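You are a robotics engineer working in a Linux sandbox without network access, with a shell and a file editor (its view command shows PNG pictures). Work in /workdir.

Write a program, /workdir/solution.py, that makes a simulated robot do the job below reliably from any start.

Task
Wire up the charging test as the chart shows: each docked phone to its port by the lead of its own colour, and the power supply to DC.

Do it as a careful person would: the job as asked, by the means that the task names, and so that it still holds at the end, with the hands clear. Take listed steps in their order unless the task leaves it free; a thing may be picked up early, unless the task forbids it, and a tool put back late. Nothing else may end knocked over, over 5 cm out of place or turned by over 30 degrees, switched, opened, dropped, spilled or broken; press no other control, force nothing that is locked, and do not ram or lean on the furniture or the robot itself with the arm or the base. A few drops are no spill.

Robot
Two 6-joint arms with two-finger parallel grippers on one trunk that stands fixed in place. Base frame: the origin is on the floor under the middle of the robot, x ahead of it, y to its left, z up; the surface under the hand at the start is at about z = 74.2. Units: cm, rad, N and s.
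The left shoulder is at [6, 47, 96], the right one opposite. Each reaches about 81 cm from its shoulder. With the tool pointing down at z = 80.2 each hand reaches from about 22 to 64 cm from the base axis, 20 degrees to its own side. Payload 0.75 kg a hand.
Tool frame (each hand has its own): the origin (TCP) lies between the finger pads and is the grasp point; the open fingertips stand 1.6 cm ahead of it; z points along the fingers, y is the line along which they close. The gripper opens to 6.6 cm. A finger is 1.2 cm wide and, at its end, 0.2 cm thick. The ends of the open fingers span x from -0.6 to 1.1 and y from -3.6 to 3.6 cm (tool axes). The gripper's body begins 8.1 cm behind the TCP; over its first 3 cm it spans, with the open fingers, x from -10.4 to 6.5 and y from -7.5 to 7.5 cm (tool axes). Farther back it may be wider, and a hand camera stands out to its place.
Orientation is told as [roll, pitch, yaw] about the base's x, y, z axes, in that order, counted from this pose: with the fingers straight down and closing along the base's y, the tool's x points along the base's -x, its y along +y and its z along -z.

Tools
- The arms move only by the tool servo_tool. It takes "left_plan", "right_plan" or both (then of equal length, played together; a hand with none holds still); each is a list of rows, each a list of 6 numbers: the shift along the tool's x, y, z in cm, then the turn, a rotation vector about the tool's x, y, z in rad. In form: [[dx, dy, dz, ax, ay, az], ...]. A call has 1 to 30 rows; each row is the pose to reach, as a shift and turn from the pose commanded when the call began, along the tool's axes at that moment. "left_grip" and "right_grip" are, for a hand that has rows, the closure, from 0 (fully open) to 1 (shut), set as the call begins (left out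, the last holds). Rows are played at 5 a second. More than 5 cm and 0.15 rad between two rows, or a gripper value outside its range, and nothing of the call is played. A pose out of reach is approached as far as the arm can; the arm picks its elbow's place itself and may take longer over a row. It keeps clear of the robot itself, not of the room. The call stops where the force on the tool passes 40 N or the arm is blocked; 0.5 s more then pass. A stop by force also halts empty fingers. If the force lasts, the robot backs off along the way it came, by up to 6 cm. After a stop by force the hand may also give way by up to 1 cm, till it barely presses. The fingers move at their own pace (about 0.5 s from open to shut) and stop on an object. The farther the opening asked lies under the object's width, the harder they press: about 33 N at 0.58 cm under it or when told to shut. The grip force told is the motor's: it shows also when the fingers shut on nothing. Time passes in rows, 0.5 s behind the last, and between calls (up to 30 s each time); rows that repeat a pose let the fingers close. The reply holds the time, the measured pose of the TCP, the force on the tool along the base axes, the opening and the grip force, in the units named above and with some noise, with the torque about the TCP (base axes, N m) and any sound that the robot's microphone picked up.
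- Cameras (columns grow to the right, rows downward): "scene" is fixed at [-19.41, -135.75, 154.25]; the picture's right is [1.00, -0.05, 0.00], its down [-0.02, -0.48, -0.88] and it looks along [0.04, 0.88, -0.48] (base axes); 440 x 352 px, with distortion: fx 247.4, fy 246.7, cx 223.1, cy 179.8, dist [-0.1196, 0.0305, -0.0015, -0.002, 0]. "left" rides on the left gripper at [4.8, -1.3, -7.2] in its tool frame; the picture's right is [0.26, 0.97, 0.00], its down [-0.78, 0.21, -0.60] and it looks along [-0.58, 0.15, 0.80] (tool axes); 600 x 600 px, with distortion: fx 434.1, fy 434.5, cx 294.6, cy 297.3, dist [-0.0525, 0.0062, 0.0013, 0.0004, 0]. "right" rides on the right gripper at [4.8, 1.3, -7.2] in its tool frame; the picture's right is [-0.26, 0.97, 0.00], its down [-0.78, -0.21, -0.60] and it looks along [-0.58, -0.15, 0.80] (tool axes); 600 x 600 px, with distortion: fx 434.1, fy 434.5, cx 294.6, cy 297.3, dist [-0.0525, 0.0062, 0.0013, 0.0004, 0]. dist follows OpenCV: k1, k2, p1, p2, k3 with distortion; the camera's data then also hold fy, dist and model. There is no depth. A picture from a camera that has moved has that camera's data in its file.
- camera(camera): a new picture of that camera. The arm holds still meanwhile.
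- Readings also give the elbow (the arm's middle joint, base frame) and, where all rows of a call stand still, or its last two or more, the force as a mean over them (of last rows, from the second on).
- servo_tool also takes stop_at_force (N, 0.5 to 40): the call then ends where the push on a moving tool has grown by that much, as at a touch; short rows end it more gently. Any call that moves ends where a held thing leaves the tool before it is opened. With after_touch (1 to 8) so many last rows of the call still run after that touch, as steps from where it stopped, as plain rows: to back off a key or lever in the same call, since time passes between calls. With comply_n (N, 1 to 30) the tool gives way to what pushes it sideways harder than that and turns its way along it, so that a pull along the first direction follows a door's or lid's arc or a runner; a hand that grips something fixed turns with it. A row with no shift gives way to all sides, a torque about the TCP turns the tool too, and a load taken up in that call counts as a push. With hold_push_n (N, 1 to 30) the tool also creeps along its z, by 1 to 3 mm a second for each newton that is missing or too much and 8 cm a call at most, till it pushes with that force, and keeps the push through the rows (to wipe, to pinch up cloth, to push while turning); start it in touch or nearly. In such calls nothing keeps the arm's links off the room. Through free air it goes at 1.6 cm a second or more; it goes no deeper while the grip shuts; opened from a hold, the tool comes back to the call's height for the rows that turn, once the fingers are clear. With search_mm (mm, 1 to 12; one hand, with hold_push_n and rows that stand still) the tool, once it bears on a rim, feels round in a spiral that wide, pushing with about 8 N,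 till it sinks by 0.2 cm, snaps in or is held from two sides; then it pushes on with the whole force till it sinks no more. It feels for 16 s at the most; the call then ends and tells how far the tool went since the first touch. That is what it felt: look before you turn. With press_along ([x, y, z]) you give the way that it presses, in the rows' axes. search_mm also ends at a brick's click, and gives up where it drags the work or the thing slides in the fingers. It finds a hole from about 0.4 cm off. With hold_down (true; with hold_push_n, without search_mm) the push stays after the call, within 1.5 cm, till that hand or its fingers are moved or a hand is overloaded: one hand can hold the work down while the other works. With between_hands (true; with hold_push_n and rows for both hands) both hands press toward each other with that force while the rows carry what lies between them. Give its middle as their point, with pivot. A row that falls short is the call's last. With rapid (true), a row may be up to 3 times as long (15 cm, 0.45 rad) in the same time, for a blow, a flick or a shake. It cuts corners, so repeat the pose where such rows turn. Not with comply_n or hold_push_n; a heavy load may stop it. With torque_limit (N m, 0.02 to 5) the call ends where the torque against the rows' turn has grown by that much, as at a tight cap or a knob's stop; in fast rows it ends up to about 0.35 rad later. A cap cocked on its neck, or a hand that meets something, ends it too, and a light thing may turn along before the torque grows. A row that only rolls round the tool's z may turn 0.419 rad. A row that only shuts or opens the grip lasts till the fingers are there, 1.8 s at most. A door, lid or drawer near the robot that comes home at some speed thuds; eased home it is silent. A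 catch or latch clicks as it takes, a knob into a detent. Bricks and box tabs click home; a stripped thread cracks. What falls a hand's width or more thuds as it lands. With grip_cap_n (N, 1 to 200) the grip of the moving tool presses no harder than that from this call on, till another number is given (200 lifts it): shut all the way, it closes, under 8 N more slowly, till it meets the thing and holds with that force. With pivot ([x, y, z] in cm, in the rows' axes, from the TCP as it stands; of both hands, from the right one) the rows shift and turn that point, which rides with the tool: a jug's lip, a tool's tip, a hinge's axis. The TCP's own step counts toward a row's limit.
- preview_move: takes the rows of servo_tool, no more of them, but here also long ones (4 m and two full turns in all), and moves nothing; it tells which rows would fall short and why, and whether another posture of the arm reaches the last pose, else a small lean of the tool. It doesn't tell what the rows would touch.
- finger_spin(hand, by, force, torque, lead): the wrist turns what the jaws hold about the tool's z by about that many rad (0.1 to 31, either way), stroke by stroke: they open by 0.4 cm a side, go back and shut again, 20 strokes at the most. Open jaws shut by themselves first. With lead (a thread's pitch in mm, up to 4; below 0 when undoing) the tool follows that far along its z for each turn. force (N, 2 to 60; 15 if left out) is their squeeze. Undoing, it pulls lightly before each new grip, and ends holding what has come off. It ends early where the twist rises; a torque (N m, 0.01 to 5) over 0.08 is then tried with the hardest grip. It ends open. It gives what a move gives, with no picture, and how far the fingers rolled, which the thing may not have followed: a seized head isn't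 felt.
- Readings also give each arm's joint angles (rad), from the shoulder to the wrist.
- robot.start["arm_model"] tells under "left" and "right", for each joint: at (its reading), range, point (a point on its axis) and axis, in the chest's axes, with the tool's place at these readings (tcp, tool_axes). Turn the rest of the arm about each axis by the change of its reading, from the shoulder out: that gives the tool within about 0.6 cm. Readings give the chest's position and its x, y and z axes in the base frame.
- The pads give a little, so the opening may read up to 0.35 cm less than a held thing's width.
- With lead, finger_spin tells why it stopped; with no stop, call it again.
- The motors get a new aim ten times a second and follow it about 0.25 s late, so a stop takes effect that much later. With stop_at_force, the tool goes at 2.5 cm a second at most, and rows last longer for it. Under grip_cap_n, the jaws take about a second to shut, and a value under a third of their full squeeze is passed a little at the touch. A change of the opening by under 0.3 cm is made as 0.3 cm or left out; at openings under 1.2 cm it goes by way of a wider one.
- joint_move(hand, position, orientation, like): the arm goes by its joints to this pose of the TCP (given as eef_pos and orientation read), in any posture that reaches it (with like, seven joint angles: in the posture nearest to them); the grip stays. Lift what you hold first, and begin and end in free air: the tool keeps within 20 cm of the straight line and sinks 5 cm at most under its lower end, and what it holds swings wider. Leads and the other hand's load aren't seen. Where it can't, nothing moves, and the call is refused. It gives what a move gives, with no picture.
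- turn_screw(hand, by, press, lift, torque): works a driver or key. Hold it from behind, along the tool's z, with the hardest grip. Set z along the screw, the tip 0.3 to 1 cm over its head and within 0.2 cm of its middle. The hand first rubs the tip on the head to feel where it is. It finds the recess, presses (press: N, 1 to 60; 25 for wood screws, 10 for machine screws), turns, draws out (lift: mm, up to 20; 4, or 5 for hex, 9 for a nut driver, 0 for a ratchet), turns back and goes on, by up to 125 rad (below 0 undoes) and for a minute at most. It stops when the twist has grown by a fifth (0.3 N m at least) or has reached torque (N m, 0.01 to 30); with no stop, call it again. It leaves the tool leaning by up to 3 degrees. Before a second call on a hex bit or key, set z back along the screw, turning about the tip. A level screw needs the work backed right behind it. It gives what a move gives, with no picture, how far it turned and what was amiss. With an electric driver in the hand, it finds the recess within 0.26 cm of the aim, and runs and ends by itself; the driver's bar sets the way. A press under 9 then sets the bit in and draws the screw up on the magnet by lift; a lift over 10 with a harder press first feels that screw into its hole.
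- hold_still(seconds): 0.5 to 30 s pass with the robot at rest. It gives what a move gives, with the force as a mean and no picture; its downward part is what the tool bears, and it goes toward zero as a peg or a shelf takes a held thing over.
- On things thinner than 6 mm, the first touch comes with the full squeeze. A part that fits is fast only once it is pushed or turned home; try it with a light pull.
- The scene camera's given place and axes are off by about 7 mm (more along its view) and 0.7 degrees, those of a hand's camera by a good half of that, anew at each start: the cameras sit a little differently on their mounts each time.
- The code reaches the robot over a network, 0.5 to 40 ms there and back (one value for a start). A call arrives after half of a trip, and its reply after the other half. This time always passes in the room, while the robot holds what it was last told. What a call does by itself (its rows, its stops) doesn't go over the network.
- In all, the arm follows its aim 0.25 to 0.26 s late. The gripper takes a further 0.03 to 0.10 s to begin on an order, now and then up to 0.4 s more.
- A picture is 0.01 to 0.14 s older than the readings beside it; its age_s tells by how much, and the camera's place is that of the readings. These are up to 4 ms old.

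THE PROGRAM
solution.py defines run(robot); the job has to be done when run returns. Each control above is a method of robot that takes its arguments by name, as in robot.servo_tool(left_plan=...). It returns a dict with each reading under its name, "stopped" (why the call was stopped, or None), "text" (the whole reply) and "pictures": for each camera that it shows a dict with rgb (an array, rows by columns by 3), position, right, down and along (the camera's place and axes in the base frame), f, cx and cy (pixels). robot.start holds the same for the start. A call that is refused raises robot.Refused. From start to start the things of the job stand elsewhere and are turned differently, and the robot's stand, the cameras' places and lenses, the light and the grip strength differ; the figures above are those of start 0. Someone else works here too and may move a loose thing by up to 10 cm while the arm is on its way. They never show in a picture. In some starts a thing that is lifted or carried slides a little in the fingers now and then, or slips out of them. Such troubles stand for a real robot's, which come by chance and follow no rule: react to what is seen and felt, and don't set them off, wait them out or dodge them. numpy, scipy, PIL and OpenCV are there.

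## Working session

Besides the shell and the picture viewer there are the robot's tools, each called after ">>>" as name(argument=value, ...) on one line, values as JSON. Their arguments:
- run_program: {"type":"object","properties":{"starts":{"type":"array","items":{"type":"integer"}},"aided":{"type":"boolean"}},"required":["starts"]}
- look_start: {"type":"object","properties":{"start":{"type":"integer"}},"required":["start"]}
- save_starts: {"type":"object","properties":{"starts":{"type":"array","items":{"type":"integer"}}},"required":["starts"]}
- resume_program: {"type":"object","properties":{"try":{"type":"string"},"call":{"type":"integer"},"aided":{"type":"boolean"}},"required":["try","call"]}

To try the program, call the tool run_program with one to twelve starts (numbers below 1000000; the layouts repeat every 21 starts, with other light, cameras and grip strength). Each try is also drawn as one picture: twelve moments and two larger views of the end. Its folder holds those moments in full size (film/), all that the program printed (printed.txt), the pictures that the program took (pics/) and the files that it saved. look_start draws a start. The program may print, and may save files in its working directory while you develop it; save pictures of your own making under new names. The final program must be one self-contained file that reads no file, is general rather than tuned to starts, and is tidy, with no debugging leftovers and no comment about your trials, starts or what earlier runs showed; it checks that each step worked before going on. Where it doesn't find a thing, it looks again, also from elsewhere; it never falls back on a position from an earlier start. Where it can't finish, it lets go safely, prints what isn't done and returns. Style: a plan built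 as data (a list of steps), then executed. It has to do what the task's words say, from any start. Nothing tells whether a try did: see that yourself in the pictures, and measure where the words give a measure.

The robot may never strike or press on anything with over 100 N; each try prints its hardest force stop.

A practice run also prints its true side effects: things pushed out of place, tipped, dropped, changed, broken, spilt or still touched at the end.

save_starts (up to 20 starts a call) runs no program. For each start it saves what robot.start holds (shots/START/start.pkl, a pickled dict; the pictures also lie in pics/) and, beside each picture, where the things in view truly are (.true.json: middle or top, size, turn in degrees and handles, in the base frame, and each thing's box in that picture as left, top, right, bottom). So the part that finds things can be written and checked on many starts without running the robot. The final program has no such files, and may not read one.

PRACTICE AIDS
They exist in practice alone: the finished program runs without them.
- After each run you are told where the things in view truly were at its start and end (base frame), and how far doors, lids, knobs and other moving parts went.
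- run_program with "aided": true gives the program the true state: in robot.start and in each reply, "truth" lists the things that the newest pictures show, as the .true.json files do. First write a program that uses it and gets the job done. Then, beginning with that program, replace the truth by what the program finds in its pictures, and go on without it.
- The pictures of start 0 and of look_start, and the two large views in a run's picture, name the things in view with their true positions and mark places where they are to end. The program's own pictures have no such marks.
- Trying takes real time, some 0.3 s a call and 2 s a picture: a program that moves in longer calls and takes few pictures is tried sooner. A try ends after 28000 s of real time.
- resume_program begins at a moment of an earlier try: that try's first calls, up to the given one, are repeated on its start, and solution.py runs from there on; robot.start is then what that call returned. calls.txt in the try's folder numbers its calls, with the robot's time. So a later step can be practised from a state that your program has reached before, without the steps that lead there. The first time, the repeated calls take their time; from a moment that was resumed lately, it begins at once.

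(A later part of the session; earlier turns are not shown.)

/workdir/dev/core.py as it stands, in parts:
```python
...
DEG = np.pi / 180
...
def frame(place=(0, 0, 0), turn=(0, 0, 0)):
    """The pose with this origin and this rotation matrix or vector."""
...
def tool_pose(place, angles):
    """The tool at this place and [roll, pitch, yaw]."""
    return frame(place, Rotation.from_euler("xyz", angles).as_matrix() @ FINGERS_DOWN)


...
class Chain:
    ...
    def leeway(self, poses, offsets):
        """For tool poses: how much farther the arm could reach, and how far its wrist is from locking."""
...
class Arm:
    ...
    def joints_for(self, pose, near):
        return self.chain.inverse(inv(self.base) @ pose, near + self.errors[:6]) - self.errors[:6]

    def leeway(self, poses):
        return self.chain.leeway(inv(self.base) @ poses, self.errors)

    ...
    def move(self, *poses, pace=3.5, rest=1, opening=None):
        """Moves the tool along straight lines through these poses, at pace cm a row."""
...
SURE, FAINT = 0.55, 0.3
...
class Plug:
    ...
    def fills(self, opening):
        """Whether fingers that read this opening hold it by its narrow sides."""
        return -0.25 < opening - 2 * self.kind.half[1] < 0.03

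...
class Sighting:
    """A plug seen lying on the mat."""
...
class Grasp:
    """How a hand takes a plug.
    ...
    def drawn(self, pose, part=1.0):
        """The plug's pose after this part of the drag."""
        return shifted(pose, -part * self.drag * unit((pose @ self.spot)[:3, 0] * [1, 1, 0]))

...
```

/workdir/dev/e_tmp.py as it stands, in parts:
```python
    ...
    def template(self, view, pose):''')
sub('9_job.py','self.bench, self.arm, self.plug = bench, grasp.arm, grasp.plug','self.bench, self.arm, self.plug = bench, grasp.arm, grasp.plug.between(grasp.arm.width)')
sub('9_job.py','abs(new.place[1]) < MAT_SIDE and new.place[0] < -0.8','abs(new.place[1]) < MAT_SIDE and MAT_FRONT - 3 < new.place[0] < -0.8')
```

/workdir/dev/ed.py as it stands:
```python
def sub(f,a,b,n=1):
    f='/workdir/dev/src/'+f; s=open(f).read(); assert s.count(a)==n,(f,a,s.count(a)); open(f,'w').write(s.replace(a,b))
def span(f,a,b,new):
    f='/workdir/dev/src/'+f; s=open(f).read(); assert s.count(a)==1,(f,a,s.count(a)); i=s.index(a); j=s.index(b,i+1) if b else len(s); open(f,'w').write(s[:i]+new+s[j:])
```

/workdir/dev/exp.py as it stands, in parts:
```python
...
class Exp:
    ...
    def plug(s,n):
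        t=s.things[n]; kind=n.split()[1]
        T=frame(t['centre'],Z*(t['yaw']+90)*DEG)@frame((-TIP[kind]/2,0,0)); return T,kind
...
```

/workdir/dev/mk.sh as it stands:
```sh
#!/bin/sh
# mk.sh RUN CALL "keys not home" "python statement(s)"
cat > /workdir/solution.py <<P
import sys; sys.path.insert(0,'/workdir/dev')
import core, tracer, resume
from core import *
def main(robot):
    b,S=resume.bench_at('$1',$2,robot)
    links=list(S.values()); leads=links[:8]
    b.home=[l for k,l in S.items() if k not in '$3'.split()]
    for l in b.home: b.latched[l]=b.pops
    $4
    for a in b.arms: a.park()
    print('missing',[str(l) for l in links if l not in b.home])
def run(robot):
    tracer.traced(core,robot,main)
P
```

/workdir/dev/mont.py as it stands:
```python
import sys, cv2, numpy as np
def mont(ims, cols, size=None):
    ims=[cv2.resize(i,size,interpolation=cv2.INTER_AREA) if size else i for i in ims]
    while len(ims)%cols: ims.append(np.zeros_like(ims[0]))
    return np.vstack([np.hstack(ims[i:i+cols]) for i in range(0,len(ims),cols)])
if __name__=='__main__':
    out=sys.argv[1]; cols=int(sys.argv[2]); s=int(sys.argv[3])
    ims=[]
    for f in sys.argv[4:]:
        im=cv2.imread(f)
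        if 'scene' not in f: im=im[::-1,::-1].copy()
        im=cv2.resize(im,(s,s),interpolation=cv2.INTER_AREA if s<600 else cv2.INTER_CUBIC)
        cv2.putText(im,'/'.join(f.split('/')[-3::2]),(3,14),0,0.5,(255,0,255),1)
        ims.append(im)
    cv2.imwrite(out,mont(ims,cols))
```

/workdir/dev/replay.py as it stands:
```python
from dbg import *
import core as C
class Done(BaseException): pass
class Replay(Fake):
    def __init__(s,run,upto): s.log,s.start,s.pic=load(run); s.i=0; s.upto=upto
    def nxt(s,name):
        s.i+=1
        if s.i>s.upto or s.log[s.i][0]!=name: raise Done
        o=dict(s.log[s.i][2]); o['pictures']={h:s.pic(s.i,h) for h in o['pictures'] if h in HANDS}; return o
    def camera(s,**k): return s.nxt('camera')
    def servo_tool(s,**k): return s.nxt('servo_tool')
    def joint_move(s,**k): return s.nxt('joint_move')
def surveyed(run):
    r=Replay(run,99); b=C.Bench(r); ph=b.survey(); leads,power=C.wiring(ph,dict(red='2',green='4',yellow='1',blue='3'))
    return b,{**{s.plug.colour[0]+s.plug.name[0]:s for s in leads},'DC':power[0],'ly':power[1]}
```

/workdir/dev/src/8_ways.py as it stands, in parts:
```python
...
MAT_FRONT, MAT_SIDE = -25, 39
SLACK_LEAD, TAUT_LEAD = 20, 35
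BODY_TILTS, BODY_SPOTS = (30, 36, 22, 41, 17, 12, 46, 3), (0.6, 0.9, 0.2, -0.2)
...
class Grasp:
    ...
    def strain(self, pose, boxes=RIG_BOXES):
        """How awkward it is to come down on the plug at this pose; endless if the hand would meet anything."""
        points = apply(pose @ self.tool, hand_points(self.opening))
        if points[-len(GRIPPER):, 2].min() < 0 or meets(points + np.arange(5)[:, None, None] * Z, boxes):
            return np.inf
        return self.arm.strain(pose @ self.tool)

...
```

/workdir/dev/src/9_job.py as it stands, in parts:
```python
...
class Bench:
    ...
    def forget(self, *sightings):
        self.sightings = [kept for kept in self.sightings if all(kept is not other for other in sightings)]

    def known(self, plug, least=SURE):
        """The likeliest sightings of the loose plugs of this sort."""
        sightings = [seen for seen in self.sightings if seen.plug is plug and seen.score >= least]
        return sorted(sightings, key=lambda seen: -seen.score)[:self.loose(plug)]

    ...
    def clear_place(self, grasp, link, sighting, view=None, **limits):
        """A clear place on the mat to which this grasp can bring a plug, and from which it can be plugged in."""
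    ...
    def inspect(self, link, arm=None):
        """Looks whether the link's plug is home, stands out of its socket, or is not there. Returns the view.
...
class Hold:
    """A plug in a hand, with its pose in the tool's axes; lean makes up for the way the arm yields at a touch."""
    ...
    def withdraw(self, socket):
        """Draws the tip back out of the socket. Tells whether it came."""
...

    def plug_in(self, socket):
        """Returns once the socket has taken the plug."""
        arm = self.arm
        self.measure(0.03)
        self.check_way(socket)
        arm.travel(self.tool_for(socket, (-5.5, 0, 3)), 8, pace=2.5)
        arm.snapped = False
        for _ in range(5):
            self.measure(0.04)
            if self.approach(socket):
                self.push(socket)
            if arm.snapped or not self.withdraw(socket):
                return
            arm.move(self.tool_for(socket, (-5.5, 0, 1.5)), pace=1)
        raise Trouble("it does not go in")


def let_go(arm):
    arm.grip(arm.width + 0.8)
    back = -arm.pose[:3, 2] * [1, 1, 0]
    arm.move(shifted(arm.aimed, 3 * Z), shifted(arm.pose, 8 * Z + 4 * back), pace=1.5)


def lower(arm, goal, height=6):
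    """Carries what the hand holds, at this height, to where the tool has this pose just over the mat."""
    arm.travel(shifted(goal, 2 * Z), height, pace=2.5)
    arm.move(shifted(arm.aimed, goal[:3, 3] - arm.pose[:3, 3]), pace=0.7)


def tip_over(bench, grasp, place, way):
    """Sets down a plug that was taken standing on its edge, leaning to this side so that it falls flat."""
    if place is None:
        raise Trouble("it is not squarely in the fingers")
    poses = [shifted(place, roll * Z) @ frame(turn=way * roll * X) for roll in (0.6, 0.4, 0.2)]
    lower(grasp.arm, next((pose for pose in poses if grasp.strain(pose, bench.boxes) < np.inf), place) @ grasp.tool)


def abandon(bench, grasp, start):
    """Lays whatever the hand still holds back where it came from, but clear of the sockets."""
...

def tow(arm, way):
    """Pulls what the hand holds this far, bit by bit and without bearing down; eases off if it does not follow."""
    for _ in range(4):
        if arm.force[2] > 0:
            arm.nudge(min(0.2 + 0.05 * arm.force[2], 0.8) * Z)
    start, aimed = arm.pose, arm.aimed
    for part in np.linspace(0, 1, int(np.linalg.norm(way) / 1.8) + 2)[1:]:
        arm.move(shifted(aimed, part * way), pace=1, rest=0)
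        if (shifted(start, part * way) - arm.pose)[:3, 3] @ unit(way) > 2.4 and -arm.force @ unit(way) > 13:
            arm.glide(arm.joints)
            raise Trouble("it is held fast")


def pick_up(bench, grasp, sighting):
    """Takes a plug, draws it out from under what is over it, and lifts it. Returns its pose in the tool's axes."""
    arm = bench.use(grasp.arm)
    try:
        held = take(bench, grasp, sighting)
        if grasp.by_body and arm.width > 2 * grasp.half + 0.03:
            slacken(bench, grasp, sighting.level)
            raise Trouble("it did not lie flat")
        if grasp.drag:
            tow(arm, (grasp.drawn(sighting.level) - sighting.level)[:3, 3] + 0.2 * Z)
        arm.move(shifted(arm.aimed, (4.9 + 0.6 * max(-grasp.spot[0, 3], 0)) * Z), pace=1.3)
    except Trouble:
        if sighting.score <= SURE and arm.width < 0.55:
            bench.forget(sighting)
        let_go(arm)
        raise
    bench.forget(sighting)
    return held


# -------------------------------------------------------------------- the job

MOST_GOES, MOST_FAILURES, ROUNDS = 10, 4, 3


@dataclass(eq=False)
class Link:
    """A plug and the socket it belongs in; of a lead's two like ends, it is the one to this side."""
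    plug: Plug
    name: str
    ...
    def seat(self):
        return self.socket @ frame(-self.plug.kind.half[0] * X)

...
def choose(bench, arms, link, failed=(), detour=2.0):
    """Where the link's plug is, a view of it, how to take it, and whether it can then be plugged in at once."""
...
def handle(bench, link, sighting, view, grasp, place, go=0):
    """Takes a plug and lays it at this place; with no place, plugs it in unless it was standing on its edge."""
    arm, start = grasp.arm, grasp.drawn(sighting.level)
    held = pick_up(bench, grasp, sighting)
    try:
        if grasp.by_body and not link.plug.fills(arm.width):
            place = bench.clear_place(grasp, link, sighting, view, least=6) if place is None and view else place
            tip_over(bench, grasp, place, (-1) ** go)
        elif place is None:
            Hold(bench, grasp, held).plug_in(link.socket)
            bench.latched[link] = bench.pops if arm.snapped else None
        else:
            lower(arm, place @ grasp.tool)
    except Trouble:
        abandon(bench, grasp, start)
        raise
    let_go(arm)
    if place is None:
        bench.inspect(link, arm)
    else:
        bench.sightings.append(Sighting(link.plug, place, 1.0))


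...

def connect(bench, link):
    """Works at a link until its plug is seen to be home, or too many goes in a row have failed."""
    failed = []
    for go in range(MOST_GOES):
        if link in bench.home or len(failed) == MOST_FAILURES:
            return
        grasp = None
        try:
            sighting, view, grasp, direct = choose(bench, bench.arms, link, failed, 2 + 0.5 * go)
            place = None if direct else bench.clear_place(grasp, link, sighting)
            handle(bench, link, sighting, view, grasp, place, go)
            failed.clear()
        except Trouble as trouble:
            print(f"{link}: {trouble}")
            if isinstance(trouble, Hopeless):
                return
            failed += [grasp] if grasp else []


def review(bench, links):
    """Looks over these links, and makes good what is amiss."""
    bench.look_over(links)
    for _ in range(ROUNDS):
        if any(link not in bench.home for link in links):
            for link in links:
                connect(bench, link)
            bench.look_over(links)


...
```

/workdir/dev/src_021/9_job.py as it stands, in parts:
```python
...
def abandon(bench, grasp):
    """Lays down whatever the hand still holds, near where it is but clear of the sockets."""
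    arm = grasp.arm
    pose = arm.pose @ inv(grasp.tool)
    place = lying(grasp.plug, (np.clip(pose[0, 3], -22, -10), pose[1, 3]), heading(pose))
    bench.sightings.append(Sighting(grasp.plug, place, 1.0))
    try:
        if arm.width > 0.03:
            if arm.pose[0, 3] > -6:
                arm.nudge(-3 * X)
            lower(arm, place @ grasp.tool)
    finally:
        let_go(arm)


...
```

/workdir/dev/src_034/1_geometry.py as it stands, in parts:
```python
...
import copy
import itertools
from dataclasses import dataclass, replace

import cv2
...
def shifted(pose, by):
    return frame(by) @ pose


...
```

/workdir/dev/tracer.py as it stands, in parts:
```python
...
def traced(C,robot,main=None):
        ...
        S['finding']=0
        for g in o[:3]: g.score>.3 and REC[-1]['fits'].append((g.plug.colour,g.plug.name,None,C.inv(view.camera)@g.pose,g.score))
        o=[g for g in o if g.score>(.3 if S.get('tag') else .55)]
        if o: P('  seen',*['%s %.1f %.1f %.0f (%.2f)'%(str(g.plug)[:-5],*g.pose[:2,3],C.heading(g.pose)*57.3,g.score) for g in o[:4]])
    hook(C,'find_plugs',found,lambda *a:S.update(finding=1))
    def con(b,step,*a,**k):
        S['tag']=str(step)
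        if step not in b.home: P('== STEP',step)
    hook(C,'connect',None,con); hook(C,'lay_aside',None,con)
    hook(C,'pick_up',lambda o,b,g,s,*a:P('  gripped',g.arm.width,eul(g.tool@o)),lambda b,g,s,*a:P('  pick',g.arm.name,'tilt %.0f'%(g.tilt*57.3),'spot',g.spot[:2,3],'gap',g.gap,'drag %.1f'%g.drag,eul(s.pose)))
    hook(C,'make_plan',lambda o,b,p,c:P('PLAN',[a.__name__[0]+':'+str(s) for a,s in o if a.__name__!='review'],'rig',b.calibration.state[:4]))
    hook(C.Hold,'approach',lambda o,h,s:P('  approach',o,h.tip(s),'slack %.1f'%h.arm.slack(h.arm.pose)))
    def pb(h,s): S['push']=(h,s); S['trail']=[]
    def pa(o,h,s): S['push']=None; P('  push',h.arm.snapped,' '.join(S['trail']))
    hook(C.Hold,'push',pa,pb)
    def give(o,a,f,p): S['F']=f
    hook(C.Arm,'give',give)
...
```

View /workdir/dev/z.png

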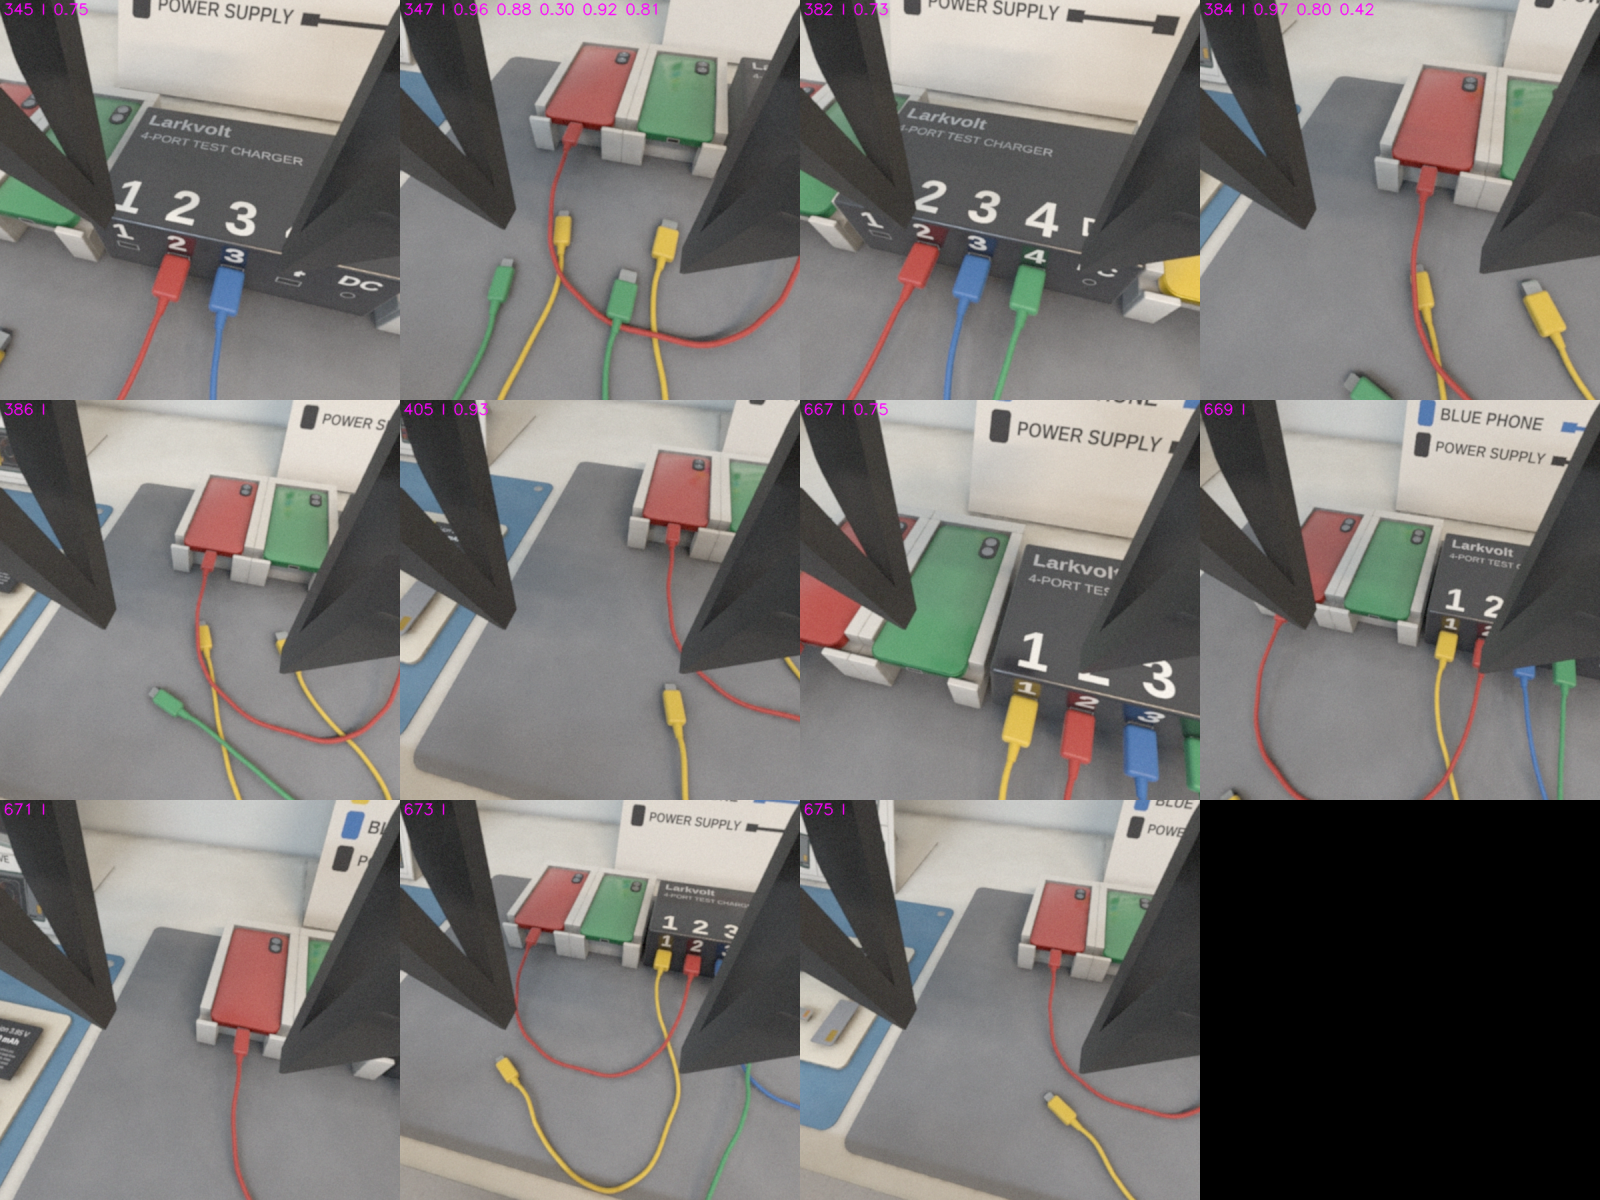

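```bash
cd /workdir/dev; grep -H "drag 3.0" ../runs/03[0-9]_start*/out.txt | sed 's/  */ /g' | cut -c1-150; cat calls.py; python3 calls.py 037_start74 368 376; python3 calls.py 037_start79 508 515; cat src/3_shapes.py | sed -n 1,40p
```

```text
../runs/030_start13/out.txt: 399 pick right tilt 22 spot [0.6 0. ] gap 0.7 drag 3.0 [ -3.38 -6.98 4.12 5.49 -38.77 20.18]
../runs/031_start0/out.txt: 481 pick right tilt 30 spot [0.6 0. ] gap 0.7 drag 3.0 [ -1.42 -14.2 3.44 -0.05 2.49 -7.76]
../runs/032_start25/out.txt: 366 pick left tilt 22 spot [0.6 0. ] gap 0.7 drag 3.0 [-1.34 23.24 3.39 0.1 -1.4 8.41]
../runs/034_start41/out.txt: 350 pick left tilt 30 spot [0.6 0. ] gap 0.7 drag 3.0 [-1.55 22.99 3.74 0.88 5.03 13.19]
../runs/034_start49/out.txt: 366 pick left tilt 30 spot [0.6 0. ] gap 0.7 drag 3.0 [-1.66 22.87 4.05 -1. 9.6 13.92]
../runs/034_start54/out.txt: 426 pick left tilt 36 spot [0.6 0. ] gap 0.7 drag 3.0 [-1.6 23.04 3.69 -1.99 7.29 12.04]
../runs/037_start74/out.txt: 361 pick left tilt 30 spot [0.6 0. ] gap 0.7 drag 3.0 [-1.35 23.22 3.39 -0.04 -1.49 9.05]
../runs/037_start79/out.txt: 498 pick right tilt 30 spot [0.6 0. ] gap 0.7 drag 3.0 [ -1.5 -14.22 3.62 0.48 4.95 -7.49]
"""calls.py RUN a b"""
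import pickle,sys,glob,numpy as np
log=pickle.load(open(glob.glob('/workdir/runs/'+sys.argv[1])[0]+'/log.pkl','rb'))
for i in range(int(sys.argv[2]),int(sys.argv[3])+1):
    n,k,o=log[i]
    if n=='servo_tool':
        h='left' if 'left_plan' in k else 'right'
        print(i,h[0],len(k[h+'_plan']),np.round(k[h+'_plan'][-1][:3],1).tolist(),o[h+'_eef_pos'],np.round(o[h+'_orientation'],2).tolist(),o[h+'_ft_force'],o[h+'_width'],np.round(o[h+'_joint angles'],2)[[0,1,3,4,5,6]].tolist() if len(sys.argv)>4 else '',o.get('heard') or '',(o.get('stopped') or '')[:20])
368 l 3 [0.5, -0.0, 0.9] [51.15, 29.14, 79.28] [-0.02, -0.54, 0.1] [-2.5, 1.4, 1.8] 2.67   
369 l 4 [0.0, 0.0, 0.0] [51.23, 29.25, 79.26] [-0.03, -0.55, 0.1] [-8.2, 2.7, 3.2] 1.18   
370 l 1 [-0.2, -0.0, -0.3] [51.23, 29.26, 79.26] [-0.02, -0.55, 0.1] [-3.1, 0.6, 5.8] 1.18   
371 l 1 [-0.3, -0.0, -0.4] [51.18, 29.24, 79.29] [-0.02, -0.54, 0.09] [3.8, 0.7, -2.6] 1.18   
372 l 2 [1.3, -0.0, -0.9] [49.74, 28.76, 79.38] [-0.03, -0.54, 0.09] [2.8, -1.3, -3.5] 1.18  pop 
373 l 2 [1.3, -0.0, -0.9] [48.31, 28.84, 79.39] [-0.02, -0.54, 0.09] [2.5, -0.8, -2.5] 1.18   
374 l 5 [-2.6, -0.0, -4.2] [47.91, 29.02, 84.04] [-0.01, -0.53, 0.08] [-0.4, 0.5, -2.8] 1.18   
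376 l 3 [4.0, 1.6, 0.7] [45.08, 29.95, 81.89] [-0.02, -0.54, -0.07] [2.0, -2.0, -2.1] 1.18   
508 r 1 [-0.2, -0.0, -0.4] [50.04, -12.25, 79.03] [-0.04, -0.54, -0.03] [-2.1, -1.9, 2.5] 1.19   
509 r 1 [-0.2, -0.0, -0.3] [50.04, -12.25, 79.03] [-0.05, -0.54, -0.03] [-0.4, 0.3, 1.6] 1.19   
510 r 1 [-0.1, -0.0, -0.2] [50.02, -12.26, 79.04] [-0.05, -0.54, -0.02] [3.3, 1.8, -0.6] 1.19   
511 r 2 [1.2, 0.0, -0.9] [49.79, -12.34, 79.06] [-0.04, -0.55, -0.02] [22.2, 14.4, -11.0] 1.19   
512 r 2 [1.2, 0.0, -0.9] [47.05, -12.05, 79.1] [-0.05, -0.53, -0.03] [3.7, 3.3, -2.4] 1.19  pop 
513 r 5 [-2.6, -0.2, -4.2] [46.78, -12.41, 83.59] [-0.06, -0.52, -0.02] [1.0, 0.7, -2.0] 1.19   
515 r 4 [4.2, -0.9, 0.9] [43.94, -13.11, 81.27] [-0.06, -0.53, 0.15] [3.1, 4.1, -2.1] 1.19   
# ------------------------------------------------------ the rig and the fingers

DOCKS = (23.5, 14.5, -14.5, -23.5)
PORTS = {"1": 7.0, "2": 3.5, "3": 0.0, "4": -3.5, "DC": -7.0}
OUTLET = -33.5
DOCK_SOCKET_Z, PORT_Z, OUTLET_Z = 3.4, 3.14, 3.18
CHARGER = ((0.05, -9.1, 0), (10.75, 9.1, 6.17))
SUPPLY = ((0.03, -37.55, 0), (16.0, -29.43, 10.93))
DOCK_BEDS = [((1.3, 10, 0), (15.3, 28, 3.8)), ((1.3, -28, 0), (15.3, -10, 3.8))]
PHONE_ENDS = [((0, 10, 3.0), (1.5, 28, 3.8)), ((0, -28, 3.0), (1.5, -10, 3.8))]
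DOCK_POSTS = [((-0.47, y + side * 3.5 - 1, 0), (1.3, y + side * 3.5 + 1, 3.7)) for y in DOCKS for side in (1, -1)]
RIG_BOXES = np.array([CHARGER, SUPPLY] + DOCK_BEDS + PHONE_ENDS + DOCK_POSTS, float)


def oblong(x, y, z, half_wide, half_high, kind, samples, bright=1):
    """The four sides of an upright rectangle that faces the robot."""
    wide, high = half_wide - 0.24 * half_high, 0.76 * half_high
    lines = []
    for s in (1, -1):
        level, side = z + s * half_high, y + s * half_wide
        lines.append(((x, y - wide, level), (x, y + wide, level), -s * bright * Z, kind, samples))
        lines.append(((x, side, z - high), (x, side, z + high), -s * bright * Y, kind, 4))
    return lines


def ring(x, y, z, radius, kind):
    lines = []
    for angle in np.arange(16) * np.pi / 8:
        out = np.array([0, np.cos(angle), np.sin(angle)])
        middle, along = np.array([x, y, z]) + radius * out, 0.01 * np.cross(X, out)
        lines.append((middle - along, middle + along, out, kind, 1))
    return lines


def dock_edges(y):
    lines = oblong(0, y, DOCK_SOCKET_Z, 0.511, 0.217, RIDGE, 6)
    lines.append(((0, y - 2.2, 3.08), (0, y + 2.2, 3.08), Z, EITHER, 4))
    lines.append(((14.13, y - 3, 4.15), (14.13, y + 3, 4.15), X, STEP, 5))
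    for s in (1, -1):
        inner, outer, front = y + s * 2.5, y + s * 4.5, -0.47
```

```bash
cd /workdir/dev; cat dbg.py | head -60; cat t31.py | head -40
```

```text
import sys; sys.path.insert(0,'/workdir/dev')
import pickle, json, glob, time
from core import *
from mont import mont
np.set_printoptions(precision=2,suppress=True,linewidth=200)
class Fake:
    class Refused(Exception): pass
    def __init__(s,st): s.start=st
def bgr(view,gam=.7,k=1):
    im=(255*(np.clip(view.rgb[...,::-1],0,255)/255.)**gam).astype(np.uint8)
    return cv2.resize(im,None,fx=k,fy=k,interpolation=cv2.INTER_CUBIC) if k!=1 else im
def draw(view,shape,pose,im=None,k=1,col=(0,255,0),mask=True):
    if im is None:
        im=bgr(view,k=k)
        if mask: im[cv2.resize(view.clear,None,fx=k,fy=k)<.5,0]+=30
    P,n,_=shape.outline(view,pose); uv=view.pixels(P)
    for u,m in zip(uv,n):
        t=np.array([-m[1],m[0]])*1.5; a=((u-t+.5)*k-.5)*16; b=((u+t+.5)*k-.5)*16
        cv2.line(im,tuple(a.astype(int)),tuple(b.astype(int)),col,1,cv2.LINE_AA,4)
    return im
def label(im,t,y=14): cv2.putText(im,str(t),(3,y),0,.5,(255,0,255),1,cv2.LINE_AA); return im
def picture(run,i,hand,log):
    f=f'{run}/pics/{i:03d}_{hand}.png'
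    return {**log[i][2]['pictures'][hand],'rgb':cv2.imread(f)[...,::-1]}
def load(run):
    run='/workdir/runs/'+run; log=pickle.load(open(run+'/log.pkl','rb'))
    files={h:sorted(glob.glob(f'{run}/pics/*_{h}.png'),key=lambda f:int(f.split('/')[-1].split('_')[0])) for h in HANDS}; n={h:0 for h in HANDS}; pics={}
    for i,(name,k,o) in enumerate(log):
        for h in o['pictures']:
            if h in HANDS: pics[i,h]=files[h][n[h]]; n[h]+=1
    def pic(i,h): return {**log[i][2]['pictures'][h],'rgb':cv2.imread(pics[i,h])[...,::-1]}
    st={**log[0][2],'pictures':{h:pic(0,h) for h in HANDS if (0,h) in pics}}; pic.has=pics
    return log,st,pic
def restore(run):
    log,st,pic=load(run); state,rec=pickle.load(open(f'/workdir/runs/{run}/rec.pkl','rb'))
    arms={h:Arm(Fake(st),h) for h in HANDS}; c=Calibration(list(arms.values())); c.state=state
    for a in arms.values(): a.errors=state[c.columns(a)]
    def view(r):
        a=arms[r['hand']]; a.joints=r['joints']; a.width=r['width']; return a,a.view(pic(r['i'],r['hand']))
    return c,rec,view
from replay import *
def case(run,n,x,y,h,home):
    b,S=surveyed(run); l=S[n]; s=Sighting(l.plug,lying(l.plug,(x,y),h*DEG),1); b.home=[S[k] for k in home]
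    print([(g.arm.name[0],round(g.tilt/DEG),round(c,1)) for g,c in plugging_grasps(b.arms,l.plug,l.seat)])
    for _ in range(3):
        g,d=choose_grasp(b.arms,s,l.seat,b.boxes); print(' ',g.arm.name,round(g.tilt/DEG),g.spot[0,3],d)
        if d: break
        R,c=resting_places(b.arms,g,l.seat,s.level,[o.socket[:3,3] for o in b.home if o.plug.colour==l.plug.colour])
        print('   ',['%.0f,%.0f,%.0f:%.1f'%(*R[i][:2,3],heading(R[i])/DEG,c[i]) for i in (0,3,10,30,60,100,129)]); s=Sighting(l.plug,R[0],1)
case('031_start0','yw',-13.6,-.6,71,['ys','bs']); case('031_start16','rw',-5,-14,21,['bs']); case('031_start2','DC',-8,-24,-11,['bs','ys'])
```

```bash
cd /workdir/dev; cat replay.py; cat > t40.py <<'E'
from replay import *
for run in ('037_start70','037_start74','037_start79','037_start78'):
    b,S=surveyed(run); print(run,b.calibration.state[:4])
    for a in b.arms:
        for y in (a.side*22,a.side*7,-a.side*5):
            row=[]
            for x,z in((-4,46),(-10,46),(-16,46),(-4,36),(-22,24),(-26,20)):
                g=Grasp(a,S['yw'].plug,30*DEG,frame(.6*X),.83,.7); p=frame((x,y,z))@g.tool
                s,e=a.leeway(p); j=a.joints_for(p,a.joints); lim=np.minimum(j-a.chain.limits[:,0],a.chain.limits[:,1]-j)
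                row.append('%5.1f %5.2f lim%5.2f@%d'%(s,e,lim.min(),lim.argmin()))
            print(a.name[0],'%4d'%y,' | '.join(row))
print(a.chain.limits)
E
python3 t40.py
```

```text
from dbg import *
import core as C
class Done(BaseException): pass
class Replay(Fake):
    def __init__(s,run,upto): s.log,s.start,s.pic=load(run); s.i=0; s.upto=upto
    def nxt(s,name):
        s.i+=1
        if s.i>s.upto or s.log[s.i][0]!=name: raise Done
        o=dict(s.log[s.i][2]); o['pictures']={h:s.pic(s.i,h) for h in o['pictures'] if h in HANDS}; return o
    def camera(s,**k): return s.nxt('camera')
    def servo_tool(s,**k): return s.nxt('servo_tool')
    def joint_move(s,**k): return s.nxt('joint_move')
def surveyed(run):
    r=Replay(run,99); b=C.Bench(r); ph=b.survey(); leads,power=C.wiring(ph,dict(red='2',green='4',yellow='1',blue='3'))
    return b,{**{s.plug.colour[0]+s.plug.name[0]:s for s in leads},'DC':power[0],'ly':power[1]}
037_start70 [48.95 10.21 74.08  0.  ]
l   22  -8.3  0.96 lim 0.69@4 |  -8.4  1.03 lim 0.68@4 |  -9.1  1.13 lim 0.63@4 |   1.7  0.89 lim 1.04@4 |   9.9  1.14 lim 0.72@2 |  11.5  1.17 lim 0.56@2
l    7  -9.9  1.16 lim 0.43@4 |  -8.9  1.26 lim 0.50@4 |  -8.5  1.36 lim 0.49@4 |  -0.4  1.17 lim 0.86@4 |  13.7  1.10 lim 1.11@4 |  17.7  0.94 lim 1.00@2
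l   -5 -13.4  1.24 lim 0.42@4 | -12.0  1.28 lim-0.09@2 | -11.1  1.14 lim 0.01@2 |  -4.9  1.29 lim 0.27@2 |   9.2  1.03 lim 0.95@1 |  12.7  0.91 lim 0.93@1
r  -22 -11.4  1.20 lim-0.12@2 | -10.3  1.30 lim 0.31@4 |  -9.5  1.30 lim 0.37@4 |  -2.3  1.26 lim 0.73@4 |  12.2  1.09 lim 1.03@4 |  16.3  0.95 lim 1.09@4
r   -7 -17.4  1.33 lim 0.35@2 | -15.8  1.25 lim 0.34@4 | -14.7  1.11 lim 0.30@4 |  -9.7  1.36 lim 0.32@2 |   3.3  1.03 lim 0.66@1 |   6.2  0.94 lim 0.67@1
r    5 -24.3  1.28 lim 0.31@2 | -22.7  1.17 lim 0.34@2 | -21.5  1.05 lim 0.34@4 | -17.7  1.29 lim 0.27@2 |  -6.7  0.98 lim-0.06@2 |  -4.5  0.91 lim 0.04@2
037_start74 [50.79  6.89 73.96 -0.07]
l   22  -8.7  0.94 lim 0.65@4 |  -8.2  0.98 lim 0.69@4 |  -8.4  1.05 lim 0.67@4 |   1.1  0.86 lim 1.03@4 |  11.5  0.95 lim 0.80@2 |  13.2  1.02 lim 0.62@2
l    7 -10.9  1.08 lim 0.34@2 |  -9.6  1.20 lim 0.46@4 |  -8.7  1.29 lim 0.50@4 |  -1.7  1.13 lim 0.83@4 |  13.5  1.25 lim 1.16@4 |  17.7  1.09 lim 1.04@2
l   -5 -14.7  1.22 lim 0.41@2 | -13.0  1.26 lim-0.13@2 | -11.7  1.28 lim-0.03@2 |  -6.5  1.25 lim-0.12@2 |   8.4  1.15 lim 0.91@1 |  12.1  1.03 lim 0.91@1
r  -22 -10.7  1.21 lim-0.06@2 |  -9.7  1.34 lim 0.34@4 |  -9.1  1.23 lim 0.35@4 |  -1.5  1.29 lim 0.73@4 |  12.7  1.02 lim 0.99@4 |  16.7  0.88 lim 1.05@4
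r   -7 -16.5  1.33 lim 0.37@4 | -15.1  1.20 lim-0.14@2 | -14.1  1.05 lim-0.08@2 |  -8.7  1.35 lim 0.38@2 |   3.8  0.98 lim 0.68@1 |   6.6  0.89 lim 0.68@1
r    5 -23.4  1.23 lim 0.37@2 | -21.9  1.12 lim 0.37@4 | -20.8  1.01 lim 0.33@4 | -16.7  1.25 lim 0.33@2 |  -6.2  0.94 lim-0.06@2 |  -4.2  0.87 lim 0.05@2
037_start79 [50.08  2.07 74.03  0.07]
l   22  -8.5  1.15 lim 0.57@4 |  -8.0  1.24 lim 0.58@4 |  -7.9  1.34 lim 0.54@4 |   1.3  1.11 lim 0.94@4 |  13.9  1.08 lim 0.99@2 |  17.5  0.89 lim 0.86@2
l    7 -12.2  1.24 lim 0.39@2 | -10.9  1.26 lim-0.12@2 | -10.1  1.08 lim 0.10@2 |  -3.5  1.31 lim 0.63@4 |  10.4  0.98 lim 0.98@4 |  13.9  0.86 lim 0.97@1
l   -5 -17.7  1.29 lim 0.44@2 | -16.2  1.16 lim-0.07@2 | -15.2  1.02 lim 0.01@2 | -10.2  1.30 lim-0.06@2 |   1.8  0.96 lim 0.53@1 |   4.3  0.87 lim 0.55@1
r  -22  -9.5  1.07 lim 0.48@4 |  -8.5  1.15 lim 0.56@4 |  -8.1  1.25 lim 0.57@4 |   0.0  1.05 lim 0.91@4 |  13.9  1.19 lim 1.02@2 |  17.4  1.17 lim 0.86@2
r   -7 -13.4  1.21 lim 0.15@2 | -11.8  1.25 lim 0.26@2 | -10.6  1.29 lim 0.28@4 |  -5.0  1.24 lim 0.05@2 |  10.2  1.17 lim 0.99@1 |  14.1  1.04 lim 0.99@1
r    5 -18.8  1.31 lim 0.16@2 | -17.0  1.33 lim 0.25@2 | -15.5  1.20 lim 0.33@4 | -11.5  1.34 lim 0.22@2 |   2.0  1.11 lim 0.55@1 |   4.9  1.02 lim 0.59@1
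037_start78 [53.73  3.96 74.07  0.19]
l   22  -9.0  1.25 lim 0.47@4 |  -8.5  1.35 lim 0.48@4 |  -8.2  1.25 lim 0.43@4 |   0.7  1.24 lim 0.84@4 |  13.8  1.00 lim 1.01@4 |  17.8  0.83 lim 0.95@2
l    7 -13.3  1.32 lim 0.33@4 | -12.1  1.19 lim-0.11@2 | -11.3  1.02 lim-0.01@2 |  -4.8  1.38 lim 0.35@2 |   8.3  0.94 lim 0.86@4 |  11.4  0.84 lim 0.88@1
l   -5 -19.3  1.24 lim 0.37@4 | -18.0  1.11 lim-0.08@2 | -17.0  0.98 lim 0.00@2 | -12.0  1.25 lim-0.07@2 |  -1.0  0.92 lim 0.29@1 |   1.2  0.85 lim 0.38@1
r  -22 -11.6  0.92 lim-0.09@2 |  -9.8  0.98 lim 0.50@4 |  -8.7  1.04 lim 0.61@4 |  -2.6  0.93 lim 0.82@1 |  13.6  0.86 lim 1.09@2 |  17.4  0.84 lim 0.90@2
r   -7 -15.3  1.09 lim-0.03@2 | -13.0  1.13 lim 0.11@2 | -11.3  1.18 lim 0.26@2 |  -7.2  1.12 lim 0.06@2 |  10.0  1.18 lim 1.00@1 |  14.5  1.18 lim 1.03@1
r    5 -20.1  1.21 lim 0.02@2 | -17.7  1.25 lim 0.13@2 | -15.7  1.29 lim 0.25@2 | -13.0  1.23 lim 0.08@2 |   2.7  1.34 lim 0.62@1 |   6.4  1.23 lim 0.67@1
[[-3.05  3.05]
 [-1.82  1.22]
 [ 0.03  3.11]
 [-3.05  3.05]
 [-1.83  2.2 ]
 [-3.05  3.05]]
```

```bash
cd /workdir/dev; cat > t40.py <<'E'
from replay import *
for run in ('037_start70','037_start78'):
    b,S=surveyed(run); print(run,b.calibration.state[:4])
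    for a in b.arms:
        for y in (a.side*30,a.side*20,a.side*7,-a.side*5):
            row=[]
            for x,z,t in ((-6,46,55),(-6,46,65),(-6,46,75),(-6,30,55),(-22,24,30),(-22,24,45)):
                p=tool_pose((x,y,z),(0,-t*DEG,0))
                s,e=a.leeway(p); j=a.joints_for(p,a.joints); lim=np.minimum(j-a.chain.limits[:,0],a.chain.limits[:,1]-j)
                row.append('%5.1f %5.2f lim%5.2f@%d'%(s,e,lim.min(),lim.argmin()))
            print(a.name[0],'%4d'%y,' | '.join(row))
E
python3 t40.py; cat src/7_chart.py | sed -n 1,15p
```

```text
037_start70 [48.95 10.21 74.08  0.  ]
l   30  -2.1  0.76 lim 1.28@2 |   0.2  0.67 lim 1.13@2 |   2.8  0.52 lim 0.99@2 |  12.8  0.31 lim 0.77@2 |   7.2  0.81 lim 0.55@2 |   6.4  1.27 lim 0.40@2
l   20  -1.2  1.43 lim 1.21@4 |   1.6  1.23 lim 1.26@2 |   4.7  0.87 lim 1.13@2 |  14.6  1.06 lim 0.92@2 |  12.1  1.15 lim 0.72@2 |  13.3  0.78 lim 0.59@2
l    7  -1.5  1.10 lim 1.01@4 |   1.6  0.83 lim 1.12@4 |   4.9  0.54 lim 1.18@4 |  13.9  0.85 lim 1.16@1 |  15.1  1.10 lim 1.09@2 |  18.4  0.63 lim 0.99@2
l   -5  -5.0  0.93 lim 0.67@2 |  -2.0  0.70 lim 0.84@1 |   1.0  0.45 lim 0.88@1 |   7.8  0.78 lim 0.82@1 |  10.3  1.03 lim 0.93@1 |  13.1  0.62 lim 0.93@1
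r  -30  -1.5  1.20 lim 1.02@4 |   1.6  0.93 lim 1.14@4 |   4.9  0.63 lim 1.20@4 |  14.3  0.93 lim 1.17@2 |  14.9  1.16 lim 1.00@2 |  17.8  0.68 lim 0.89@2
r  -20  -3.6  1.02 lim 0.85@4 |  -0.5  0.77 lim 0.98@4 |   2.8  0.51 lim 1.05@4 |  10.5  0.83 lim 0.97@1 |  12.7  1.07 lim 1.04@4 |  15.9  0.65 lim 1.05@4
r   -7  -9.4  0.87 lim 0.47@2 |  -6.6  0.68 lim 0.01@2 |  -3.9  0.50 lim-0.11@2 |   1.6  0.81 lim 0.52@1 |   4.1  1.03 lim 0.66@1 |   6.5  0.67 lim 0.67@1
r    5 -17.1  0.76 lim 0.42@2 | -14.7  0.58 lim-0.08@2 | -12.4  0.40 lim 0.03@2 |  -8.3  0.76 lim-0.05@2 |  -6.1  0.99 lim-0.05@2 |  -4.3  0.66 lim 0.11@1
037_start78 [53.73  3.96 74.07  0.19]
l   30  -1.1  1.20 lim 1.03@4 |   1.8  0.92 lim 1.12@4 |   4.9  0.61 lim 1.15@2 |  14.7  0.91 lim 0.93@2 |  13.3  1.08 lim 0.79@2 |  15.4  0.58 lim 0.69@2
l   20  -1.3  0.96 lim 0.89@4 |   1.8  0.70 lim 0.98@4 |   5.1  0.44 lim 1.02@4 |  14.3  0.76 lim 1.19@1 |  15.2  0.98 lim 1.05@4 |  18.4  0.55 lim 1.01@4
l    7  -5.2  0.81 lim 0.61@2 |  -2.3  0.59 lim 0.79@4 |   0.6  0.36 lim 0.85@1 |   7.4  0.70 lim 0.80@1 |   9.3  0.94 lim 0.89@1 |  11.8  0.57 lim 0.87@1
l   -5 -11.9  0.70 lim 0.01@2 |  -9.4  0.52 lim 0.12@2 |  -7.0  0.33 lim 0.24@2 |  -2.0  0.71 lim 0.23@1 |  -0.2  0.93 lim 0.33@1 |   1.5  0.59 lim 0.38@1
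r  -30  -1.5  0.76 lim 1.21@1 |   1.7  0.62 lim 1.28@1 |   5.1  0.42 lim 1.32@1 |  14.0  0.33 lim 1.17@1 |  14.7  0.61 lim 0.92@2 |  16.3  0.56 lim 0.73@2
r  -20  -2.6  1.20 lim 1.06@1 |   0.8  1.19 lim 1.13@1 |   4.2  1.10 lim 1.17@1 |  12.0  0.82 lim 1.04@1 |  15.0  0.87 lim 1.11@2 |  18.2  1.12 lim 0.93@2
r   -7  -5.9  1.47 lim 0.47@2 |  -2.6  1.23 lim 0.79@1 |   0.6  0.93 lim 0.86@1 |   6.6  1.23 lim 0.77@1 |  11.1  1.16 lim 0.98@1 |  15.0  0.99 lim 1.02@1
r    5 -11.2  1.24 lim 0.35@2 |  -8.3  1.07 lim-0.04@2 |  -5.5  0.89 lim 0.22@2 |  -1.0  1.21 lim 0.21@1 |   3.5  1.34 lim 0.61@1 |   6.7  0.95 lim 0.67@1
# ------------------------------------------------------------------ the chart

CHART_MIDDLE, CHART_UP = np.array([29, 0, 13.1]), np.array([np.sin(35 * DEG), 0, np.cos(35 * DEG)])
CHART_SCALE = 14
DIGITS = "1234"
GLYPHS = ("..###..  .#####.  .#####.  ...###.",
          ".####..  ##..###  ##...##  ..####.",
          "#.###..  #....##  .....##  ..####.",
          "..###..  .....##  ....##.  .##.##.",
          "..###..  ....##.  ..####.  .#..##.",
          "..###..  ...##..  ....###  ##..##.",
          "..###..  ..##...  .....##  #...##.",
          "..###..  .##....  #....##  #######",
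          "..###..  ###....  ###.###  ....##.",
          "#######  #######  .#####.  ....##.")
```

```bash
cd /workdir/dev; cp -r src src_038; cat > e.py <<'E'
from ed import *
sub('1_geometry.py','import itertools\n','import itertools\nfrom contextlib import contextmanager\n')
sub('9_job.py','''    def plug_in(self, socket):
        """Returns once the socket has taken the plug."""
        arm = self.arm
''','''    def plug_in(self, link):
        """Returns once the link's socket has taken the plug."""
        arm, socket = self.arm, link.socket
''')
sub('9_job.py','''            if arm.snapped or not self.withdraw(socket):
                return
''','''            if arm.snapped or not self.withdraw(socket):
                self.bench.latched[link] = self.bench.pops if arm.snapped else None
                return
''')
sub('9_job.py','''def tow(arm, way):
    """Pulls what the hand holds this far, bit by bit and without bearing down; eases off if it does not follow."""
''','''def tow(arm, way, tilt=0.0):
    """Pulls what the hand holds this far, bit by bit and without bearing down; eases off if it does not follow."""
''')
sub('9_job.py','''        arm.move(shifted(aimed, part * way), pace=1, rest=0)
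''','''        arm.move(shifted(aimed, part * way) @ frame(turn=-part * tilt * Y), pace=1, rest=0)
''')
sub('9_job.py','''    bench.forget(sighting)
    return held

''','''    bench.forget(sighting)
    return held


@contextmanager
def carrying(bench, grasp, sighting):
    """Picks a plug up and lets go of it afterwards; after any trouble, back where it came from."""
    held = pick_up(bench, grasp, sighting)
    try:
        yield held
    except Trouble:
        abandon(bench, grasp, grasp.drawn(sighting.level))
        raise
    let_go(grasp.arm)

''')
span('9_job.py','''    arm, start = grasp.arm, grasp.drawn(sighting.level)
''','''    if place is None:
        bench.inspect(link, arm)''','''    arm = grasp.arm
    with carrying(bench, grasp, sighting) as held:
        if grasp.by_body and not link.plug.fills(arm.width):
            place = bench.clear_place(grasp, link, sighting, view, least=6) if place is None and view else place
            tip_over(bench, grasp, place, (-1) ** go)
        elif place is None:
            Hold(bench, grasp, held).plug_in(link)
        else:
            lower(arm, place @ grasp.tool)
''')
E
cat ed.py; python3 e.py; grep -n "def handle" -A 22 src/9_job.py
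```

```text
def sub(f,a,b,n=1):
    f='/workdir/dev/src/'+f; s=open(f).read(); assert s.count(a)==n,(f,a,s.count(a)); open(f,'w').write(s.replace(a,b))
def span(f,a,b,new):
    f='/workdir/dev/src/'+f; s=open(f).read(); assert s.count(a)==1,(f,a,s.count(a)); i=s.index(a); j=s.index(b,i+1) if b else len(s); open(f,'w').write(s[:i]+new+s[j:])
517:def handle(bench, link, sighting, view, grasp, place, go=0):
518-    """Takes a plug and lays it at this place; with no place, plugs it in unless it was standing on its edge."""
519-    arm = grasp.arm
520-    with carrying(bench, grasp, sighting) as held:
521-        if grasp.by_body and not link.plug.fills(arm.width):
522-            place = bench.clear_place(grasp, link, sighting, view, least=6) if place is None and view else place
523-            tip_over(bench, grasp, place, (-1) ** go)
524-        elif place is None:
525-            Hold(bench, grasp, held).plug_in(link)
526-        else:
527-            lower(arm, place @ grasp.tool)
528-    if place is None:
529-        bench.inspect(link, arm)
530-    else:
531-        bench.sightings.append(Sighting(link.plug, place, 1.0))
532-
533-
534-def lay_aside(bench, link):
535-    """Lays a plug of the supply's lead where the phones' leads will not come down on it."""
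536-    leftmost = OUTLET + 2 + 3.5 * link.side
537-    sighting, view, grasp, _ = choose(bench, [bench.nearest_arm((-14, leftmost, 0))], link, detour=0)
538-    handle(bench, link, sighting, view, grasp, bench.clear_place(grasp, link, sighting, leftmost=leftmost))
539-
```

```bash
cd /workdir/dev; cat > e.py <<'E'
from ed import *
span('9_job.py','def connect(bench, link):','def review(','''def draw_out(bench, link, mate):
    """Frees a plug that is lost or tangled: unplugs its lead's other end, lifts the lead clear, and lays it out."""
    bench.forget(*bench.known(link.plug, FAINT))
    bench.home.remove(mate)
    bench.ajar[mate] = Sighting(mate.plug, mate.seat, 1.0)
    try:
        sighting, _, grasp, _ = choose(bench, bench.arms, mate, detour=np.inf)
        arm = grasp.arm
        tops = [tool_pose((-5, y, LEAD + 4), (0, -REARED, 0)) for y in range(-32, 33) if abs(y - mate.seat[1, 3]) > 10]
        top = min(tops, key=lambda pose: arm.strain(pose, 2) + 0.05 * abs((pose - link.socket)[1, 3]))
        with carrying(bench, grasp, sighting) as held:
            tow(arm, (top - arm.pose)[:3, 3], REARED - grasp.tilt)
            arm.move(frame((-22, top[1, 3], 24)) @ grasp.tool, pace=1.5)
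            Hold(bench, grasp, held).plug_in(mate)
    except Trouble as trouble:
        print(f"drawing out the {link.plug}: {trouble}")
    bench.inspect(mate)


def work_at(bench, link):
    """Has goes at a link until its plug is seen to be home, or too many in a row have failed."""
    failed = []
    for go in range(MOST_GOES):
        if link in bench.home or len(failed) == MOST_FAILURES:
            return
        grasp = None
        try:
            sighting, view, grasp, direct = choose(bench, bench.arms, link, failed, 2 + 0.5 * go)
            place = None if direct else bench.clear_place(grasp, link, sighting)
            handle(bench, link, sighting, view, grasp, place, go)
            failed.clear()
        except Trouble as trouble:
            print(f"{link}: {trouble}")
            if isinstance(trouble, Hopeless):
                return
            failed += [grasp] if grasp else []


def connect(bench, link):
    """Makes a link; if its plug cannot be had as it lies, by way of the lead's other end."""
    work_at(bench, link)
    mate = next((other for other in bench.home if other.plug.colour == link.plug.colour), None)
    if mate and link not in bench.home:
        draw_out(bench, link, mate)
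        work_at(bench, mate)
        work_at(bench, link)


''')
sub('8_ways.py','SLACK_LEAD, TAUT_LEAD = 20, 35','SLACK_LEAD, TAUT_LEAD, LEAD = 20, 35, 42')
sub('9_job.py','MOST_GOES, MOST_FAILURES, ROUNDS = 10, 4, 3\n','MOST_GOES, MOST_FAILURES, ROUNDS = 10, 4, 3\nREARED = 75 * DEG  # the hand reaches highest with its fingers pointing ahead\n')
E
python3 e.py; sed -i "s/hook(C,'connect',None,con)/hook(C,'work_at',None,con); hook(C,'draw_out',None,lambda b,l,m:P('== STEP',m,'DRAW OUT'))/" tracer.py; sh build.sh; sh mk.sh 037_start70 822 "gs DC ly" "core.draw_out(b,S['gs'],S['gw']); core.review(b,leads)"
```

```text
(no output)
```

>>> resume_program(try="037_start70", call=822)

```text
start 70: the program ran to its end; ended at 1431 s after 280 calls; force stops 0; side effects: none; picture: runs/039_start70/film.png
truly, at the start (base frame, cm): red lead middle [28.5, 8.8, 74.5]; red slim plug middle [37.0, 18.0, 74.6], turned -63.0 degrees; red wide plug middle [40.4, 8.4, 74.6], turned -70.0 degrees; green lead middle [24.5, 29.1, 74.4]; green slim plug middle [34.7, 35.2, 74.6], turned -81.0 degrees; green wide plug middle [36.2, 26.4, 74.6], turned -81.0 degrees; yellow lead middle [30.8, 24.7, 74.4]; yellow slim plug middle [40.0, 32.3, 74.6], turned -73.0 degrees; yellow wide plug middle [42.8, 23.7, 74.6], turned -73.0 degrees; blue lead middle [33.3, 10.0, 74.5]; blue slim plug middle [44.8, 12.6, 74.6], turned -100.0 degrees; blue wide plug middle [43.4, 3.6, 74.6], turned -98.0 degrees; black lead middle [33.0, -5.1, 74.4]; black round plug middle [45.0, -4.5, 74.7], turned -109.0 degrees; black round plug middle [42.1, -13.0, 74.7], turned -109.0 degrees; docked phone middle [56.1, -4.4, 77.6], turned -90.0 degrees
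truly, at the end (base frame, cm): red lead middle [38.0, 23.7, 75.6]; red wide plug middle [48.2, 13.7, 77.4], turned -92.0 degrees; green wide plug middle [48.2, 6.7, 77.4], turned -93.0 degrees; yellow lead middle [38.8, 7.4, 77.2]; yellow slim plug middle [48.1, -4.3, 77.6], turned -91.0 degrees; yellow wide plug middle [48.2, 17.1, 77.4], turned -89.0 degrees; blue lead middle [38.6, -0.6, 76.5]; blue wide plug middle [48.1, 10.2, 77.4], turned 90.0 degrees; black lead middle [33.4, -13.5, 74.4]; black round plug middle [40.2, -18.9, 74.7], turned -152.0 degrees; black round plug middle [40.2, -25.0, 74.7], turned -144.0 degrees; freshly glued phone middle [43.8, -51.8, 76.1], turned -90.0 degrees; phone battery middle [42.9, 57.1, 75.7], turned -90.0 degrees; short parts rest middle [39.4, 59.7, 74.8], turned -90.0 degrees; docked phone middle [56.4, 33.6, 77.6], turned -90.0 degrees; end stop middle [43.2, -62.3, 75.0], turned -90.0 degrees
24 drawing out the green slim plug: it is not where it was seen
71 green slim plug into the green phone: it is nowhere to be seen
76 drawing out the green slim plug: it is not where it was seen
103 green slim plug into the green phone: it is nowhere to be seen
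149 green slim plug into the green phone: it is nowhere to be seen
154 drawing out the green slim plug: it is not where it was seen
181 green slim plug into the green phone: it is nowhere to be seen
227 green slim plug into the green phone: it is nowhere to be seen
232 drawing out the green slim plug: it is not where it was seen
259 green slim plug into the green phone: it is nowhere to be seen
missing ['green slim plug into the green phone', 'black round plug into port DC', 'black round plug into the supply']
```

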